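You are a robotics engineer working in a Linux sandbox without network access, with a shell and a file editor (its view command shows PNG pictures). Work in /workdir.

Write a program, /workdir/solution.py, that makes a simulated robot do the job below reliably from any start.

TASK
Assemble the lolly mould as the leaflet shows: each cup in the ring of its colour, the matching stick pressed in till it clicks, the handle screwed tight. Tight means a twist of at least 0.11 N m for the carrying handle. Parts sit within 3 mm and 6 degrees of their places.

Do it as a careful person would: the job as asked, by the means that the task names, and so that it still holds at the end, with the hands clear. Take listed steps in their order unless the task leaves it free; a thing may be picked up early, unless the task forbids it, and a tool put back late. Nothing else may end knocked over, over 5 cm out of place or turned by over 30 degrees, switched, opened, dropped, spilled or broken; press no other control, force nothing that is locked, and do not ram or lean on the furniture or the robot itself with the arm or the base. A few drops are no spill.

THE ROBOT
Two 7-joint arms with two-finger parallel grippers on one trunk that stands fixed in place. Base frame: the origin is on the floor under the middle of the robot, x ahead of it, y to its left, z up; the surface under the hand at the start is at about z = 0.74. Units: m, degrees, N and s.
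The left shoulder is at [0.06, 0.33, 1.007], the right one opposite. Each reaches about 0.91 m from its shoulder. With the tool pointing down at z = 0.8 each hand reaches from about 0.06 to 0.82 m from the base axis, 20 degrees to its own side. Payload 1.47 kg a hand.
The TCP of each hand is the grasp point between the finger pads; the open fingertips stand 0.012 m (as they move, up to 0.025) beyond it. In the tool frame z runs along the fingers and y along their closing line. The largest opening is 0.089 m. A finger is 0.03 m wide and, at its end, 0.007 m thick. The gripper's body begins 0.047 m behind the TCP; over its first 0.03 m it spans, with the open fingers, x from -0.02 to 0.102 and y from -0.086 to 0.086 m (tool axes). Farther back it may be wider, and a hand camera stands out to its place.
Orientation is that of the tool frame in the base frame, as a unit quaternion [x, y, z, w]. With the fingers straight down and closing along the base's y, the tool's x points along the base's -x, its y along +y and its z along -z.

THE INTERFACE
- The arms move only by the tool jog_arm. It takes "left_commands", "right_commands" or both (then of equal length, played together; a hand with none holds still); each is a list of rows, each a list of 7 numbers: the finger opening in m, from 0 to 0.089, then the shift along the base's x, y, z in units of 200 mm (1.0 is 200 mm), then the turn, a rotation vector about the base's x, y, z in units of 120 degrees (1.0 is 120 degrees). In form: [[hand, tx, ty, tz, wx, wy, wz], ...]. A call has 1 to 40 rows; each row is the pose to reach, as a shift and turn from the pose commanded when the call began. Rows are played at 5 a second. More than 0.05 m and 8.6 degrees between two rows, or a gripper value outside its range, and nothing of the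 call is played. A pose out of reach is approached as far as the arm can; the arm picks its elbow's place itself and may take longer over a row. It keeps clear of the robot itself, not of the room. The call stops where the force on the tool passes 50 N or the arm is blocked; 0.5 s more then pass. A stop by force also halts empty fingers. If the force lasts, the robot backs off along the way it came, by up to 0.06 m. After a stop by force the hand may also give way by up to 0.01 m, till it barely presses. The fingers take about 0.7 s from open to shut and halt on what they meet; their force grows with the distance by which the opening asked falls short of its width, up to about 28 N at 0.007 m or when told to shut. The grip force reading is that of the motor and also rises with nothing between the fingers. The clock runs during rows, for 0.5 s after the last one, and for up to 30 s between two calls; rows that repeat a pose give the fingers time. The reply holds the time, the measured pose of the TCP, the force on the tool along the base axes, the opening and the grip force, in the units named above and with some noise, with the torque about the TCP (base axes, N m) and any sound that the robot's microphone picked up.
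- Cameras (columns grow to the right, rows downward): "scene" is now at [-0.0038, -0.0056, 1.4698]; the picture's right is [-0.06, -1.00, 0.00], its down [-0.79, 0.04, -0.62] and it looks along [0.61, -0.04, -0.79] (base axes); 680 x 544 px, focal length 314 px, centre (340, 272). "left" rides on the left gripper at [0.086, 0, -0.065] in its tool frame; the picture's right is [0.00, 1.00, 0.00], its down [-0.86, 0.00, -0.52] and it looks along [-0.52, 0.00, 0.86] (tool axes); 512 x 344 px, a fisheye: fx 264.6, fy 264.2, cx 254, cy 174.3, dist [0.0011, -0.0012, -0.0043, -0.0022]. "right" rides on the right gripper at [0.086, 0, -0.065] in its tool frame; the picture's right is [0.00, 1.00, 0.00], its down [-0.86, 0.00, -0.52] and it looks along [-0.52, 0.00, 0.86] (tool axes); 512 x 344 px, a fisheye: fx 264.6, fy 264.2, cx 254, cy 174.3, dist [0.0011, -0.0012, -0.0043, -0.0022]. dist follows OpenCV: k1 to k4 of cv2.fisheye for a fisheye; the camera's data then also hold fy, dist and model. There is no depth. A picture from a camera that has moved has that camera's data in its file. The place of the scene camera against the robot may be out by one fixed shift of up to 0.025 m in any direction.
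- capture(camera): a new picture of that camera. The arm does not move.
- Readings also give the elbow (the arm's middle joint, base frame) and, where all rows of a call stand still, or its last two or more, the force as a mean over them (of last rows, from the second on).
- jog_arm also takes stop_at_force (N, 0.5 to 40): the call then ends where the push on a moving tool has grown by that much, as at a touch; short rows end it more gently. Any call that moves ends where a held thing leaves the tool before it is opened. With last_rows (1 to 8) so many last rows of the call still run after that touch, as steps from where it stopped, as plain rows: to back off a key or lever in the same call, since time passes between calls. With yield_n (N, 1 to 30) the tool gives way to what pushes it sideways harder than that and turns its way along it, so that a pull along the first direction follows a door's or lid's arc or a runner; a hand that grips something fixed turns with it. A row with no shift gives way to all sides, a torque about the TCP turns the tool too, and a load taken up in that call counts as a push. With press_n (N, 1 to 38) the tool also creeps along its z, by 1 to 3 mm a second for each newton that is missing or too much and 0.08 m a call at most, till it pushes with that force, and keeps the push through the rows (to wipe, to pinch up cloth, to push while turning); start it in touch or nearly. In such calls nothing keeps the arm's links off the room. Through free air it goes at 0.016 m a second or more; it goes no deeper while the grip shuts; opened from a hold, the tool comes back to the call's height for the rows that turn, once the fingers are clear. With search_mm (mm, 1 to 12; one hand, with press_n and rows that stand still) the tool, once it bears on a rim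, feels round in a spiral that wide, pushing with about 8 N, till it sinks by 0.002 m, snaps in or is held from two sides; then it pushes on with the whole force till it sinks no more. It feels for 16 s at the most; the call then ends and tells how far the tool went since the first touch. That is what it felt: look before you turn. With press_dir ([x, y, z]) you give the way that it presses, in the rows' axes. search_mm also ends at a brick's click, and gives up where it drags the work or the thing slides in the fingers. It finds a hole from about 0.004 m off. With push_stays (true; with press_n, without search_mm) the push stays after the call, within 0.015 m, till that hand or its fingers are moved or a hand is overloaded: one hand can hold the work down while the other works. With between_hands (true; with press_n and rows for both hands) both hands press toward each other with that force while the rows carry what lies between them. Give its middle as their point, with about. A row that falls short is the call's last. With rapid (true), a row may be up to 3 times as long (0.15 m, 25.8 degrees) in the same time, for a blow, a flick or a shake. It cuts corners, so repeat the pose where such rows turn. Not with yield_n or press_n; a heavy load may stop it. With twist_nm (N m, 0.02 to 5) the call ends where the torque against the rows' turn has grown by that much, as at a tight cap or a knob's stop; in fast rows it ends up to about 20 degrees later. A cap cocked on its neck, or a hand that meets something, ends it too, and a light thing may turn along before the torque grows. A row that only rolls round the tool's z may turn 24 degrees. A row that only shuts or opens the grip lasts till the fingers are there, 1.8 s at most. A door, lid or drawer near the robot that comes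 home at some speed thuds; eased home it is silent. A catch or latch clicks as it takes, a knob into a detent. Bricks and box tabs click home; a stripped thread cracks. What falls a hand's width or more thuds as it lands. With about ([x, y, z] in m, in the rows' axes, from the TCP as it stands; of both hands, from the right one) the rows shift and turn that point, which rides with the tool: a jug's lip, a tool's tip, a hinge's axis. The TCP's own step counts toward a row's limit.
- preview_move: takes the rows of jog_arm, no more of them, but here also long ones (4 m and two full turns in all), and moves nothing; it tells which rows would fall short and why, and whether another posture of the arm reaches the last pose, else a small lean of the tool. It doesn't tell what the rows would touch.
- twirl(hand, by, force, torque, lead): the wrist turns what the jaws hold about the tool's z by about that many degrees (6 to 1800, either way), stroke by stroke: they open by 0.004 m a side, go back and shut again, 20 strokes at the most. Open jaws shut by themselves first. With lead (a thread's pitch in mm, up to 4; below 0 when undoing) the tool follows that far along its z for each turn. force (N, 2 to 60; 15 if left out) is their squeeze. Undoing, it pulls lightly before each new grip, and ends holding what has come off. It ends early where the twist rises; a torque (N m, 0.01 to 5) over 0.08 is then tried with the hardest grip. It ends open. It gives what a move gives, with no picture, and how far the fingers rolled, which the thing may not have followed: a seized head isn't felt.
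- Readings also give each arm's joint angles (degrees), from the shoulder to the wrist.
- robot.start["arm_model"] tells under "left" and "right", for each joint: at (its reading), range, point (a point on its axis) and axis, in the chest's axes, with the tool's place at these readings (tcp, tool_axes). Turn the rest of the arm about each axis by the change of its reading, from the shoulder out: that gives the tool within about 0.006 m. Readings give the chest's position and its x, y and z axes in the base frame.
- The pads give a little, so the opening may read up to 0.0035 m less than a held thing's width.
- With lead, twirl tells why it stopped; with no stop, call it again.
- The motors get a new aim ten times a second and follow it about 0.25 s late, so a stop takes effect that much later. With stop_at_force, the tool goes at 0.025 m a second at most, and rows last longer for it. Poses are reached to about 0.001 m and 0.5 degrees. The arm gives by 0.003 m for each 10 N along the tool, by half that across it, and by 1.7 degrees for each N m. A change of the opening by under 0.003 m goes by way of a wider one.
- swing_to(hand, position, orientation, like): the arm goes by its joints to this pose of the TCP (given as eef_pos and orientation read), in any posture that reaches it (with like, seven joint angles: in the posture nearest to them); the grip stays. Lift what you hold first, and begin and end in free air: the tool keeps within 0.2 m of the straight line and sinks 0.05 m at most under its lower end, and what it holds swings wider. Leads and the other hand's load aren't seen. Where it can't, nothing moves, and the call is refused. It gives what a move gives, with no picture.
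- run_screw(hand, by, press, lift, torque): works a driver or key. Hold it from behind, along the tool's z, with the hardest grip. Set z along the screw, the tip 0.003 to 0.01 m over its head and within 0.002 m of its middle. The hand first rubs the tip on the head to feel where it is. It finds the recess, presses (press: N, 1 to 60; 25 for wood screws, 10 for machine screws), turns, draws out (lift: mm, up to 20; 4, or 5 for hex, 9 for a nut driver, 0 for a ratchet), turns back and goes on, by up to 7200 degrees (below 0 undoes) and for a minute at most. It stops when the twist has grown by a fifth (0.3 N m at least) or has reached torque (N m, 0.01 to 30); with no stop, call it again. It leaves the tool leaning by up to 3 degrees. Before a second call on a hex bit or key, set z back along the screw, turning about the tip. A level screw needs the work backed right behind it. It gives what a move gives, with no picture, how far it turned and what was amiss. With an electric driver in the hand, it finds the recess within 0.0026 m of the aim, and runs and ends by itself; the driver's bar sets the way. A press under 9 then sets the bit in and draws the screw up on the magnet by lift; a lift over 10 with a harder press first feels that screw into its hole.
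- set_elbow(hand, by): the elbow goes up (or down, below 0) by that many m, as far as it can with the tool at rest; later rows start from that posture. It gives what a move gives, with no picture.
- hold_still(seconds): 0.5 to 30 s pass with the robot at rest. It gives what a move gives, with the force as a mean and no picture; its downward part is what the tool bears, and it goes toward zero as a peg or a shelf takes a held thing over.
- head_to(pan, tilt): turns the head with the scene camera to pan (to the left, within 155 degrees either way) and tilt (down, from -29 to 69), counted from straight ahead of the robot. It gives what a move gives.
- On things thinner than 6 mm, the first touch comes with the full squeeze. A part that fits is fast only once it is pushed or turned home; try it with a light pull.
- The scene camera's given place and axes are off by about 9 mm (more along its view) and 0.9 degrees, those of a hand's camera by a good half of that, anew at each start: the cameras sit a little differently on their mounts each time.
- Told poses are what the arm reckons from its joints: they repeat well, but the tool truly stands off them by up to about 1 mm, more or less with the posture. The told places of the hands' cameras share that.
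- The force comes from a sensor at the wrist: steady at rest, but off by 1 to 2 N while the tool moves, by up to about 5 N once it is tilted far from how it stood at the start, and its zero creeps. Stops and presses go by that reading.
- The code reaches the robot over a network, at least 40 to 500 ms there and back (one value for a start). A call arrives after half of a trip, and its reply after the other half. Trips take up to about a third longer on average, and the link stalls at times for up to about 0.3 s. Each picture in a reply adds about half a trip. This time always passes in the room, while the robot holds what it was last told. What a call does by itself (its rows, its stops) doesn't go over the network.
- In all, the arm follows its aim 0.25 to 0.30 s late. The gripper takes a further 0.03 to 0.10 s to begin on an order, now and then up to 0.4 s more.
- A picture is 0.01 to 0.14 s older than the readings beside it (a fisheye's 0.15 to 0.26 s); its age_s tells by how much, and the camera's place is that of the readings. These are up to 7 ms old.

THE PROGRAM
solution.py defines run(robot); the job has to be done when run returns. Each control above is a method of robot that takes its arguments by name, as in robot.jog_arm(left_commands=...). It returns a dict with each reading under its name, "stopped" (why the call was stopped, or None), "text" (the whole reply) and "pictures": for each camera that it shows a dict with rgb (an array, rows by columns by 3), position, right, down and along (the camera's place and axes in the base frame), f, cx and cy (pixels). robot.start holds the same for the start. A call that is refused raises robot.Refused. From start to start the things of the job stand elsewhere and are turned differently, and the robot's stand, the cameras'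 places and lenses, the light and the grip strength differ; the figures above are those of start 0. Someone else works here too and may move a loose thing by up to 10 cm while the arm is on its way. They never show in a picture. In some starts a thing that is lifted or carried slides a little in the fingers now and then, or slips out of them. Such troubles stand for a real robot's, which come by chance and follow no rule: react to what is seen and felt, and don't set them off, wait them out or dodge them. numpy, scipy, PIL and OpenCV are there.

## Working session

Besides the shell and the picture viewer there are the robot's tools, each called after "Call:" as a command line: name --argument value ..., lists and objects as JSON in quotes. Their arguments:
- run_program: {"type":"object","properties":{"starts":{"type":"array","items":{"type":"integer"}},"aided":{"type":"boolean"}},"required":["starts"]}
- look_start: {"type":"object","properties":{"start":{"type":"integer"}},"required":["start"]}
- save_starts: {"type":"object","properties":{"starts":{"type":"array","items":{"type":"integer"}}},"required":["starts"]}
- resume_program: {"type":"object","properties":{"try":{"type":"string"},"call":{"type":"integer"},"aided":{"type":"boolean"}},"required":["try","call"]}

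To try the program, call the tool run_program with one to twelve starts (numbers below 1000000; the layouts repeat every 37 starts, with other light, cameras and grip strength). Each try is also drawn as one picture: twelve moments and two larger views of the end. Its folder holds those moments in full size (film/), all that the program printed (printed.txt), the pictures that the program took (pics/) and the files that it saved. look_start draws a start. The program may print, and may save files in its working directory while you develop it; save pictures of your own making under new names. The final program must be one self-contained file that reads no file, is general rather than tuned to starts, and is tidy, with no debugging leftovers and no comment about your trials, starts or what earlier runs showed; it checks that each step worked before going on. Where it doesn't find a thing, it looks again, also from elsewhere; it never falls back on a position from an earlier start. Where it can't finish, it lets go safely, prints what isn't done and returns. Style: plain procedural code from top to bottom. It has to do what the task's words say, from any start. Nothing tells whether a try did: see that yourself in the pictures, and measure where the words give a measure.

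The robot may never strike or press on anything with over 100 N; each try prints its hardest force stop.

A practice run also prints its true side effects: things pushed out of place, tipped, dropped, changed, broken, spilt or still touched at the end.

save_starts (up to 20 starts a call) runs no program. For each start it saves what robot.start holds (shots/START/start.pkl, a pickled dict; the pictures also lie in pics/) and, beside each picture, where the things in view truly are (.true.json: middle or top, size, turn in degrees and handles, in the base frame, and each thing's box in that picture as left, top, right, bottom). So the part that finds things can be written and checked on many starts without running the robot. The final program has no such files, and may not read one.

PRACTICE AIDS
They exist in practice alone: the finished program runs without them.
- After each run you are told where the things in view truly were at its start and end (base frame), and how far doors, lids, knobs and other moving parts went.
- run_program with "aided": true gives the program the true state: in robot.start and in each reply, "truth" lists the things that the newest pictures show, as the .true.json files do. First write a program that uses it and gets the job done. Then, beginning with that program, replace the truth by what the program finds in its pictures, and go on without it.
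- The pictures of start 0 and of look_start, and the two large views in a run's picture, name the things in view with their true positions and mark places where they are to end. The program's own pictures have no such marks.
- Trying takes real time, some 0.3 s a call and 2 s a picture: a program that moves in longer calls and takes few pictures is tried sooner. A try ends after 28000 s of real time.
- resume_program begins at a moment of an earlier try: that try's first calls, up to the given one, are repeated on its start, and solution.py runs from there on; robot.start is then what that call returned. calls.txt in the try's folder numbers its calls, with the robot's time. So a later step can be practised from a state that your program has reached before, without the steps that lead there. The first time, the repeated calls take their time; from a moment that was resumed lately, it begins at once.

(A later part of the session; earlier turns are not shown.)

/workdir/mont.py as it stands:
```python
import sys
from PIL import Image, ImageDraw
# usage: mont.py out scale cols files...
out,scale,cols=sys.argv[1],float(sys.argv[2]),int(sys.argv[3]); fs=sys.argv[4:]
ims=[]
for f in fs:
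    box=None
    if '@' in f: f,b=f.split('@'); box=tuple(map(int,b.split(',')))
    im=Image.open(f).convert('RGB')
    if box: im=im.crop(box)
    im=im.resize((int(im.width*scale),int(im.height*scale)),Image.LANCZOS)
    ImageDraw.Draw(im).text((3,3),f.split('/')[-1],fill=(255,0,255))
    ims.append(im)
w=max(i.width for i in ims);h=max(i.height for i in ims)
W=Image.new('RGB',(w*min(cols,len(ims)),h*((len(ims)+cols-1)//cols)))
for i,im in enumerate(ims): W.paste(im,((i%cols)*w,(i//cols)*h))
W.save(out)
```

Call:
run_program --starts '[31,32,33,34,35,36]'

```text
start 31: the program ran to its end; ended at 858 s after 360 calls; force stops 0; side effects: none; picture: runs/022_start31/film.png
truly, at the start (base frame, m): lolly stand middle [0.659, -0.024, 0.786], turned 179.0 degrees; red lolly cup middle [0.514, -0.022, 0.788], turned 145.0 degrees; orange lolly cup middle [0.439, 0.069, 0.78], turned 80.0 degrees; yellow lolly cup middle [0.771, 0.303, 0.788], turned 88.0 degrees; green lolly cup middle [0.682, 0.267, 0.788], turned 81.0 degrees; blue lolly cup middle [0.573, 0.238, 0.788], turned 178.0 degrees; purple lolly cup middle [0.427, 0.184, 0.755], turned -101.0 degrees; red lolly stick middle [0.649, -0.237, 0.81], turned -91.0 degrees; orange lolly stick middle [0.528, -0.299, 0.81], turned -91.0 degrees; yellow lolly stick middle [0.529, -0.235, 0.81], turned -91.0 degrees; green lolly stick middle [0.588, -0.3, 0.81], turned -91.0 degrees; blue lolly stick middle [0.589, -0.236, 0.81], turned -91.0 degrees; purple lolly stick middle [0.648, -0.301, 0.81], turned -91.0 degrees; carrying handle middle [0.405, -0.229, 0.751], turned -94.0 degrees; drying block middle [0.613, -0.269, 0.779], turned -91.0 degrees; white backdrop board middle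 [0.623, -0.044, 0.744], turned -91.0 degrees
truly, at the end (base frame, m): lolly stand middle [0.659, -0.024, 0.786], turned 179.0 degrees; red lolly cup middle [0.719, -0.025, 0.796], turned 105.0 degrees; orange lolly cup middle [0.687, -0.076, 0.796], turned 85.0 degrees; yellow lolly cup middle [0.628, -0.076, 0.796], turned 70.0 degrees; green lolly cup middle [0.599, -0.024, 0.796], turned 84.0 degrees; blue lolly cup middle [0.63, 0.028, 0.796], turned 175.0 degrees; purple lolly cup middle [0.689, 0.028, 0.796], turned -153.0 degrees; red lolly stick middle [0.719, -0.025, 0.831], turned -90.0 degrees; orange lolly stick middle [0.687, -0.076, 0.831], turned -133.0 degrees; yellow lolly stick middle [0.628, -0.076, 0.831], turned -94.0 degrees; green lolly stick middle [0.599, -0.024, 0.831], turned -65.0 degrees; blue lolly stick middle [0.63, 0.028, 0.831], turned -84.0 degrees; purple lolly stick middle [0.689, 0.028, 0.831], turned -110.0 degrees; carrying handle middle [0.659, -0.024, 0.869], turned 0.0 degrees; tea towel middle [0.585, 0.447, 0.762], its own corners [[0.703, 0.466, 0.741], [0.576, 0.52, 0.741], [0.518, 0.379, 0.741], [0.542, 0.341, 0.745]], 22% lying open
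Setback: the orange stick may have slid in the fingers
The mould is assembled and its handle is tight.

start 32: the program ran to its end; ended at 664 s after 284 calls; force stops 0; side effects: none; picture: runs/022_start32/film.png
truly, at the start (base frame, m): lolly stand middle [0.682, -0.139, 0.787], turned -116.0 degrees; red lolly cup middle [0.686, 0.084, 0.789], turned -123.0 degrees; orange lolly cup middle [0.493, -0.088, 0.788], turned 45.0 degrees; yellow lolly cup middle [0.779, 0.075, 0.789], turned 164.0 degrees; green lolly cup middle [0.442, 0.205, 0.78], turned 49.0 degrees; blue lolly cup middle [0.528, -0.161, 0.788], turned -73.0 degrees; purple lolly cup middle [0.41, -0.027, 0.78], turned -58.0 degrees; red lolly stick middle [0.671, -0.323, 0.81], turned -90.0 degrees; orange lolly stick middle [0.551, -0.387, 0.81], turned -90.0 degrees; yellow lolly stick middle [0.551, -0.323, 0.81], turned -90.0 degrees; green lolly stick middle [0.611, -0.387, 0.81], turned -90.0 degrees; blue lolly stick middle [0.611, -0.323, 0.81], turned -90.0 degrees; purple lolly stick middle [0.671, -0.387, 0.81], turned -90.0 degrees; carrying handle middle [0.762, -0.437, 0.802], turned 83.0 degrees; tea towel middle [0.585, 0.347, 0.761], its own corners [[0.703, 0.367, 0.741], [0.576, 0.421, 0.741], [0.517, 0.28, 0.741], [0.545, 0.236, 0.74]], 22% lying open; white backdrop board middle [0.641, -0.13, 0.744], turned -90.0 degrees
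truly, at the end (base frame, m): lolly stand middle [0.682, -0.139, 0.787], turned -116.0 degrees; red lolly cup middle [0.709, -0.085, 0.797], turned 164.0 degrees; orange lolly cup middle [0.743, -0.134, 0.796], turned 77.0 degrees; yellow lolly cup middle [0.717, -0.188, 0.796], turned -168.0 degrees; green lolly cup middle [0.657, -0.192, 0.796], turned 38.0 degrees; blue lolly cup middle [0.623, -0.143, 0.796], turned -75.0 degrees; purple lolly cup middle [0.649, -0.088, 0.797], turned -62.0 degrees; red lolly stick middle [0.709, -0.085, 0.832], turned -85.0 degrees; orange lolly stick middle [0.743, -0.134, 0.832], turned -82.0 degrees; yellow lolly stick middle [0.717, -0.188, 0.831], turned -108.0 degrees; green lolly stick middle [0.657, -0.192, 0.831], turned -86.0 degrees; blue lolly stick middle [0.623, -0.143, 0.832], turned -87.0 degrees; purple lolly stick middle [0.649, -0.088, 0.832], turned -93.0 degrees; carrying handle middle [0.682, -0.139, 0.87], turned 95.0 degrees
The mould is assembled and its handle is tight.

start 33: the program ran to its end; ended at 817 s after 329 calls; force stops 0; side effects: none; picture: runs/022_start33/film.png
truly, at the start (base frame, m): lolly stand middle [0.69, 0.094, 0.787], turned -91.0 degrees; red lolly cup middle [0.617, 0.355, 0.789], turned -124.0 degrees; orange lolly cup middle [0.524, 0.36, 0.789], turned -102.0 degrees; yellow lolly cup middle [0.778, 0.324, 0.789], turned -117.0 degrees; green lolly cup middle [0.707, 0.357, 0.789], turned -87.0 degrees; blue lolly cup middle [0.519, 0.048, 0.788], turned 133.0 degrees; purple lolly cup middle [0.463, 0.236, 0.78], turned -17.0 degrees; red lolly stick middle [0.681, -0.127, 0.81], turned -88.0 degrees; orange lolly stick middle [0.563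, -0.194, 0.81], turned -88.0 degrees; yellow lolly stick middle [0.561, -0.13, 0.81], turned -88.0 degrees; green lolly stick middle [0.623, -0.192, 0.81], turned -88.0 degrees; blue lolly stick middle [0.621, -0.129, 0.81], turned -88.0 degrees; purple lolly stick middle [0.683, -0.191, 0.81], turned -88.0 degrees; carrying handle middle [0.708, -0.052, 0.802], turned -15.0 degrees; white backdrop board middle [0.645, 0.065, 0.744], turned -88.0 degrees
truly, at the end (base frame, m): lolly stand middle [0.69, 0.093, 0.787], turned -91.0 degrees; red lolly cup middle [0.691, 0.152, 0.797], turned -126.0 degrees; orange lolly cup middle [0.743, 0.122, 0.797], turned -108.0 degrees; yellow lolly cup middle [0.742, 0.062, 0.796], turned -139.0 degrees; green lolly cup middle [0.689, 0.034, 0.796], turned -85.0 degrees; blue lolly cup middle [0.637, 0.065, 0.796], turned -175.0 degrees; purple lolly cup middle [0.639, 0.125, 0.797], turned -23.0 degrees; red lolly stick middle [0.691, 0.152, 0.832], turned 8.0 degrees; orange lolly stick middle [0.743, 0.122, 0.832], turned -89.0 degrees; yellow lolly stick middle [0.742, 0.062, 0.832], turned -82.0 degrees; green lolly stick middle [0.689, 0.034, 0.832], turned -87.0 degrees; blue lolly stick middle [0.637, 0.065, 0.832], turned -64.0 degrees; purple lolly stick middle [0.639, 0.125, 0.832], turned -92.0 degrees; carrying handle middle [0.69, 0.093, 0.87], turned -17.0 degrees; tea towel middle [0.633, 0.545, 0.76], its own corners [[0.753, 0.566, 0.741], [0.626, 0.62, 0.741], [0.566, 0.479, 0.741], [0.594, 0.437, 0.74]], 22% lying open
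Setback: the blue cup may have slid in the fingers
Setback: the red stick may have slid in the fingers
The mould is assembled and its handle is tight.

start 34: the program ran to its end; ended at 778 s after 306 calls; force stops 0; side effects: none; picture: runs/022_start34/film.png
truly, at the start (base frame, m): lolly stand middle [0.654, 0.019, 0.787], turned -37.0 degrees; red lolly cup middle [0.512, 0.326, 0.789], turned 17.0 degrees; orange lolly cup middle [0.548, 0.241, 0.789], turned 26.0 degrees; yellow lolly cup middle [0.485, 0.26, 0.789], turned -61.0 degrees; green lolly cup middle [0.662, 0.194, 0.788], turned -112.0 degrees; blue lolly cup middle [0.488, 0.042, 0.788], turned -176.0 degrees; purple lolly cup middle [0.678, 0.264, 0.789], turned 23.0 degrees; red lolly stick middle [0.659, -0.184, 0.81], turned -90.0 degrees; orange lolly stick middle [0.539, -0.248, 0.81], turned -90.0 degrees; yellow lolly stick middle [0.539, -0.183, 0.81], turned -90.0 degrees; green lolly stick middle [0.598, -0.248, 0.81], turned -90.0 degrees; blue lolly stick middle [0.599, -0.184, 0.81], turned -90.0 degrees; purple lolly stick middle [0.658, -0.248, 0.81], turned -90.0 degrees; carrying handle middle [0.782, -0.248, 0.802], turned 1.0 degrees; tea towel middle [0.585, 0.497, 0.761], its own corners [[0.703, 0.516, 0.741], [0.576, 0.57, 0.741], [0.517, 0.429, 0.741], [0.544, 0.386, 0.74]], 22% lying open; white backdrop board middle [0.63, 0.009, 0.744], turned -90.0 degrees
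truly, at the end (base frame, m): lolly stand middle [0.654, 0.019, 0.787], turned -37.0 degrees; red lolly cup middle [0.607, 0.055, 0.796], turned 5.0 degrees; orange lolly cup middle [0.662, 0.078, 0.796], turned 73.0 degrees; yellow lolly cup middle [0.71, 0.042, 0.796], turned -61.0 degrees; green lolly cup middle [0.702, -0.017, 0.796], turned -112.0 degrees; blue lolly cup middle [0.647, -0.04, 0.796], turned -177.0 degrees; purple lolly cup middle [0.599, -0.004, 0.796], turned 42.0 degrees; red lolly stick middle [0.607, 0.055, 0.832], turned -83.0 degrees; orange lolly stick middle [0.662, 0.078, 0.832], turned -108.0 degrees; yellow lolly stick middle [0.71, 0.042, 0.832], turned -83.0 degrees; green lolly stick middle [0.702, -0.017, 0.831], turned -103.0 degrees; blue lolly stick middle [0.647, -0.04, 0.831], turned -95.0 degrees; purple lolly stick middle [0.599, -0.004, 0.831], turned -82.0 degrees; carrying handle middle [0.654, 0.018, 0.87], turned -5.0 degrees; tea towel middle [0.584, 0.497, 0.761], its own corners [[0.703, 0.516, 0.741], [0.575, 0.571, 0.741], [0.516, 0.429, 0.741], [0.544, 0.387, 0.74]], 22% lying open
The mould is assembled and its handle is tight.

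start 35: the program ran to its end; ended at 1218 s after 461 calls; force stops 0; side effects: none; picture: runs/022_start35/film.png
truly, at the start (base frame, m): lolly stand middle [0.626, 0.054, 0.786], turned -93.0 degrees; red lolly cup middle [0.429, 0.257, 0.756], turned -104.0 degrees; orange lolly cup middle [0.75, 0.193, 0.788], turned 44.0 degrees; yellow lolly cup middle [0.686, 0.239, 0.788], turned -26.0 degrees; green lolly cup middle [0.623, 0.297, 0.788], turned 135.0 degrees; blue lolly cup middle [0.411, 0.066, 0.755], turned 89.0 degrees; purple lolly cup middle [0.666, 0.363, 0.788], turned 24.0 degrees; red lolly stick middle [0.646, -0.14, 0.81], turned -93.0 degrees; orange lolly stick middle [0.523, -0.198, 0.81], turned -93.0 degrees; yellow lolly stick middle [0.526, -0.134, 0.81], turned -93.0 degrees; green lolly stick middle [0.583, -0.201, 0.81], turned -93.0 degrees; blue lolly stick middle [0.586, -0.137, 0.81], turned -93.0 degrees; purple lolly stick middle [0.643, -0.204, 0.81], turned -93.0 degrees; carrying handle middle [0.559, -0.076, 0.802], turned 70.0 degrees; white backdrop board middle [0.626, 0.054, 0.744], turned -93.0 degrees
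truly, at the end (base frame, m): lolly stand middle [0.626, 0.054, 0.786], turned -93.0 degrees; red lolly cup middle [0.629, 0.114, 0.796], turned -5.0 degrees; orange lolly cup middle [0.679, 0.081, 0.796], turned -12.0 degrees; yellow lolly cup middle [0.677, 0.022, 0.796], turned -29.0 degrees; green lolly cup middle [0.623, -0.006, 0.796], turned 137.0 degrees; blue lolly cup middle [0.572, 0.027, 0.796], turned 155.0 degrees; purple lolly cup middle [0.575, 0.087, 0.796], turned 26.0 degrees; red lolly stick middle [0.629, 0.114, 0.831], turned -103.0 degrees; orange lolly stick middle [0.679, 0.081, 0.831], turned -96.0 degrees; yellow lolly stick middle [0.677, 0.022, 0.831], turned -89.0 degrees; green lolly stick middle [0.623, -0.006, 0.831], turned -92.0 degrees; blue lolly stick middle [0.572, 0.027, 0.831], turned -79.0 degrees; purple lolly stick middle [0.575, 0.087, 0.831], turned -96.0 degrees; carrying handle middle [0.626, 0.054, 0.869], turned 76.0 degrees; tea towel middle [0.585, 0.547, 0.762], its own corners [[0.703, 0.567, 0.741], [0.576, 0.621, 0.741], [0.518, 0.48, 0.741], [0.542, 0.44, 0.744]], 22% lying open
Setback: the green cup slipped out of the fingers
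The mould is assembled and its handle is tight.

start 36: the program ran to its end; ended at 764 s after 296 calls; force stops 0; side effects: none; picture: runs/022_start36/film.png
truly, at the start (base frame, m): lolly stand middle [0.553, 0.054, 0.786], turned -73.0 degrees; red lolly cup middle [0.771, 0.09, 0.788], turned 88.0 degrees; orange lolly cup middle [0.729, 0.238, 0.788], turned -38.0 degrees; yellow lolly cup middle [0.669, 0.255, 0.788], turned 169.0 degrees; green lolly cup middle [0.684, 0.353, 0.788], turned -127.0 degrees; blue lolly cup middle [0.474, 0.21, 0.788], turned 175.0 degrees; purple lolly cup middle [0.388, 0.239, 0.78], turned -90.0 degrees; red lolly stick middle [0.657, -0.141, 0.81], turned -90.0 degrees; orange lolly stick middle [0.537, -0.205, 0.81], turned -90.0 degrees; yellow lolly stick middle [0.537, -0.141, 0.81], turned -90.0 degrees; green lolly stick middle [0.597, -0.205, 0.81], turned -90.0 degrees; blue lolly stick middle [0.597, -0.141, 0.81], turned -90.0 degrees; purple lolly stick middle [0.657, -0.205, 0.81], turned -90.0 degrees; carrying handle middle [0.72, -0.074, 0.802], turned 36.0 degrees; white backdrop board middle [0.627, 0.052, 0.744], turned -90.0 degrees; drying block middle [0.622, -0.173, 0.779], turned -90.0 degrees
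truly, at the end (base frame, m): lolly stand middle [0.553, 0.054, 0.786], turned -73.0 degrees; red lolly cup middle [0.535, 0.112, 0.796], turned 112.0 degrees; orange lolly cup middle [0.594, 0.099, 0.796], turned -38.0 degrees; yellow lolly cup middle [0.612, 0.041, 0.796], turned 164.0 degrees; green lolly cup middle [0.57, -0.003, 0.796], turned -132.0 degrees; blue lolly cup middle [0.513, 0.011, 0.796], turned 171.0 degrees; purple lolly cup middle [0.494, 0.068, 0.796], turned -91.0 degrees; red lolly stick middle [0.535, 0.112, 0.831], turned -95.0 degrees; orange lolly stick middle [0.594, 0.099, 0.831], turned -82.0 degrees; yellow lolly stick middle [0.612, 0.041, 0.831], turned -88.0 degrees; green lolly stick middle [0.57, -0.003, 0.831], turned -86.0 degrees; blue lolly stick middle [0.513, 0.011, 0.831], turned -87.0 degrees; purple lolly stick middle [0.494, 0.068, 0.831], turned -90.0 degrees; carrying handle middle [0.553, 0.054, 0.869], turned 40.0 degrees; tea towel middle [0.585, 0.547, 0.762], its own corners [[0.703, 0.567, 0.741], [0.576, 0.621, 0.741], [0.518, 0.48, 0.741], [0.544, 0.436, 0.741]], 22% lying open
The mould is assembled and its handle is tight.
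```

```bash
cd /workdir; cmp solution.py runs/022_start36/solution.py && cmp solution.py runs/021_start25/solution.py && echo same; grep -n -E "open\(|pickle|truth|import os" solution.py; python - <<'E'
import numpy as np
D={25:((.615,-.123,8),[(.556,-.13),(.578,-.075),(.638,-.067),(.674,-.115),(.652,-.17),(.592,-.178)]),
26:((.552,-.106,-49),[(.513,-.062),(.572,-.05),(.611,-.095),(.592,-.151),(.533,-.163),(.494,-.118)]),
27:((.367,.053,-3),[(.307,.056),(.34,.106),(.4,.103),(.427,.049),(.394,-.001),(.334,.002)]),
28:((.638,-.01,106),[(.655,-.067),(.597,-.053),(.58,.004),(.621,.048),(.679,.033),(.697,-.024)]),
29:((.566,-.087,-146),[(.617,-.053),(.62,-.113),(.571,-.146),(.517,-.12),(.513,-.059),(.563,-.026)]),
30:((.664,-.052,-89),[(.663,.009),(.716,-.021),(.717,-.08),(.666,-.111),(.614,-.083),(.612,-.022)]),
31:((.659,-.024,179),[(.719,-.025),(.687,-.076),(.628,-.076),(.599,-.024),(.63,.028),(.689,.028)]),
32:((.682,-.139,-116),[(.709,-.085),(.743,-.134),(.717,-.188),(.657,-.192),(.623,-.143),(.649,-.088)]),
33:((.69,.093,-91),[(.691,.152),(.743,.122),(.742,.062),(.689,.034),(.637,.065),(.639,.125)]),
34:((.654,.019,-37),[(.607,.055),(.662,.078),(.71,.042),(.702,-.017),(.647,-.04),(.599,-.004)]),
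35:((.626,.054,-93),[(.629,.114),(.679,.081),(.677,.022),(.623,-.006),(.572,.027),(.575,.087)]),
36:((.553,.054,-73),[(.535,.112),(.594,.099),(.612,.041),(.57,-.003),(.513,.011),(.494,.068)])}
for s,((x,y,t),c) in D.items():
    a=np.radians(t+180-60*np.arange(6)); print(s,(1000*np.hypot(*(np.array(c)-(x,y)-.06*np.c_[np.cos(a),np.sin(a)]).T)).max().round(1),end=' mm; ')
E
D=runs/022_start35; python mont.py v/a.png 1 3 $(ls $D/pics/*.png | sort -V | tail -3)
```

```text
same
25 1.4 mm; 26 1.3 mm; 27 0.9 mm; 28 0.9 mm; 29 1.9 mm; 30 1.4 mm; 31 1.2 mm; 32 1.6 mm; 33 1.2 mm; 34 0.9 mm; 35 1.0 mm; 36 1.3 mm; 
```

View /workdir/v/a.png

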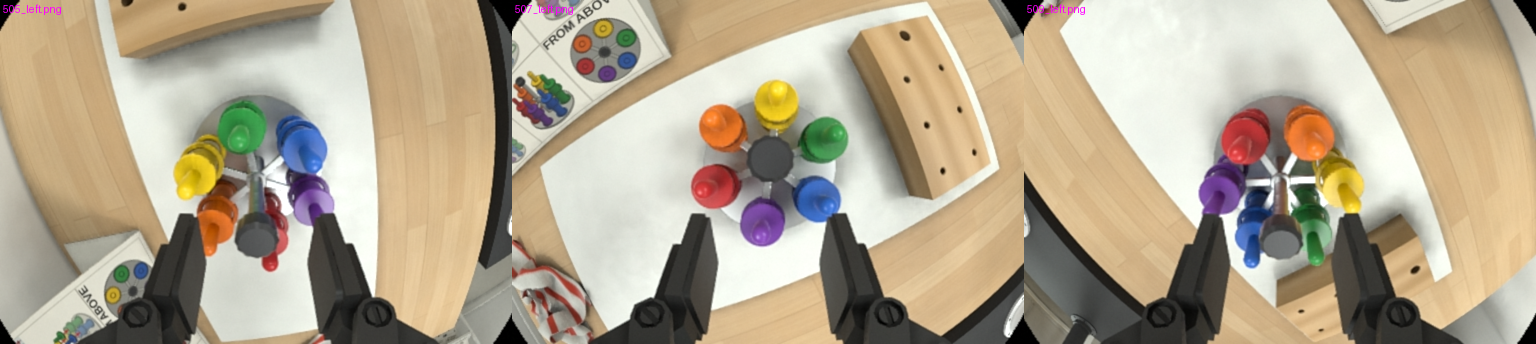

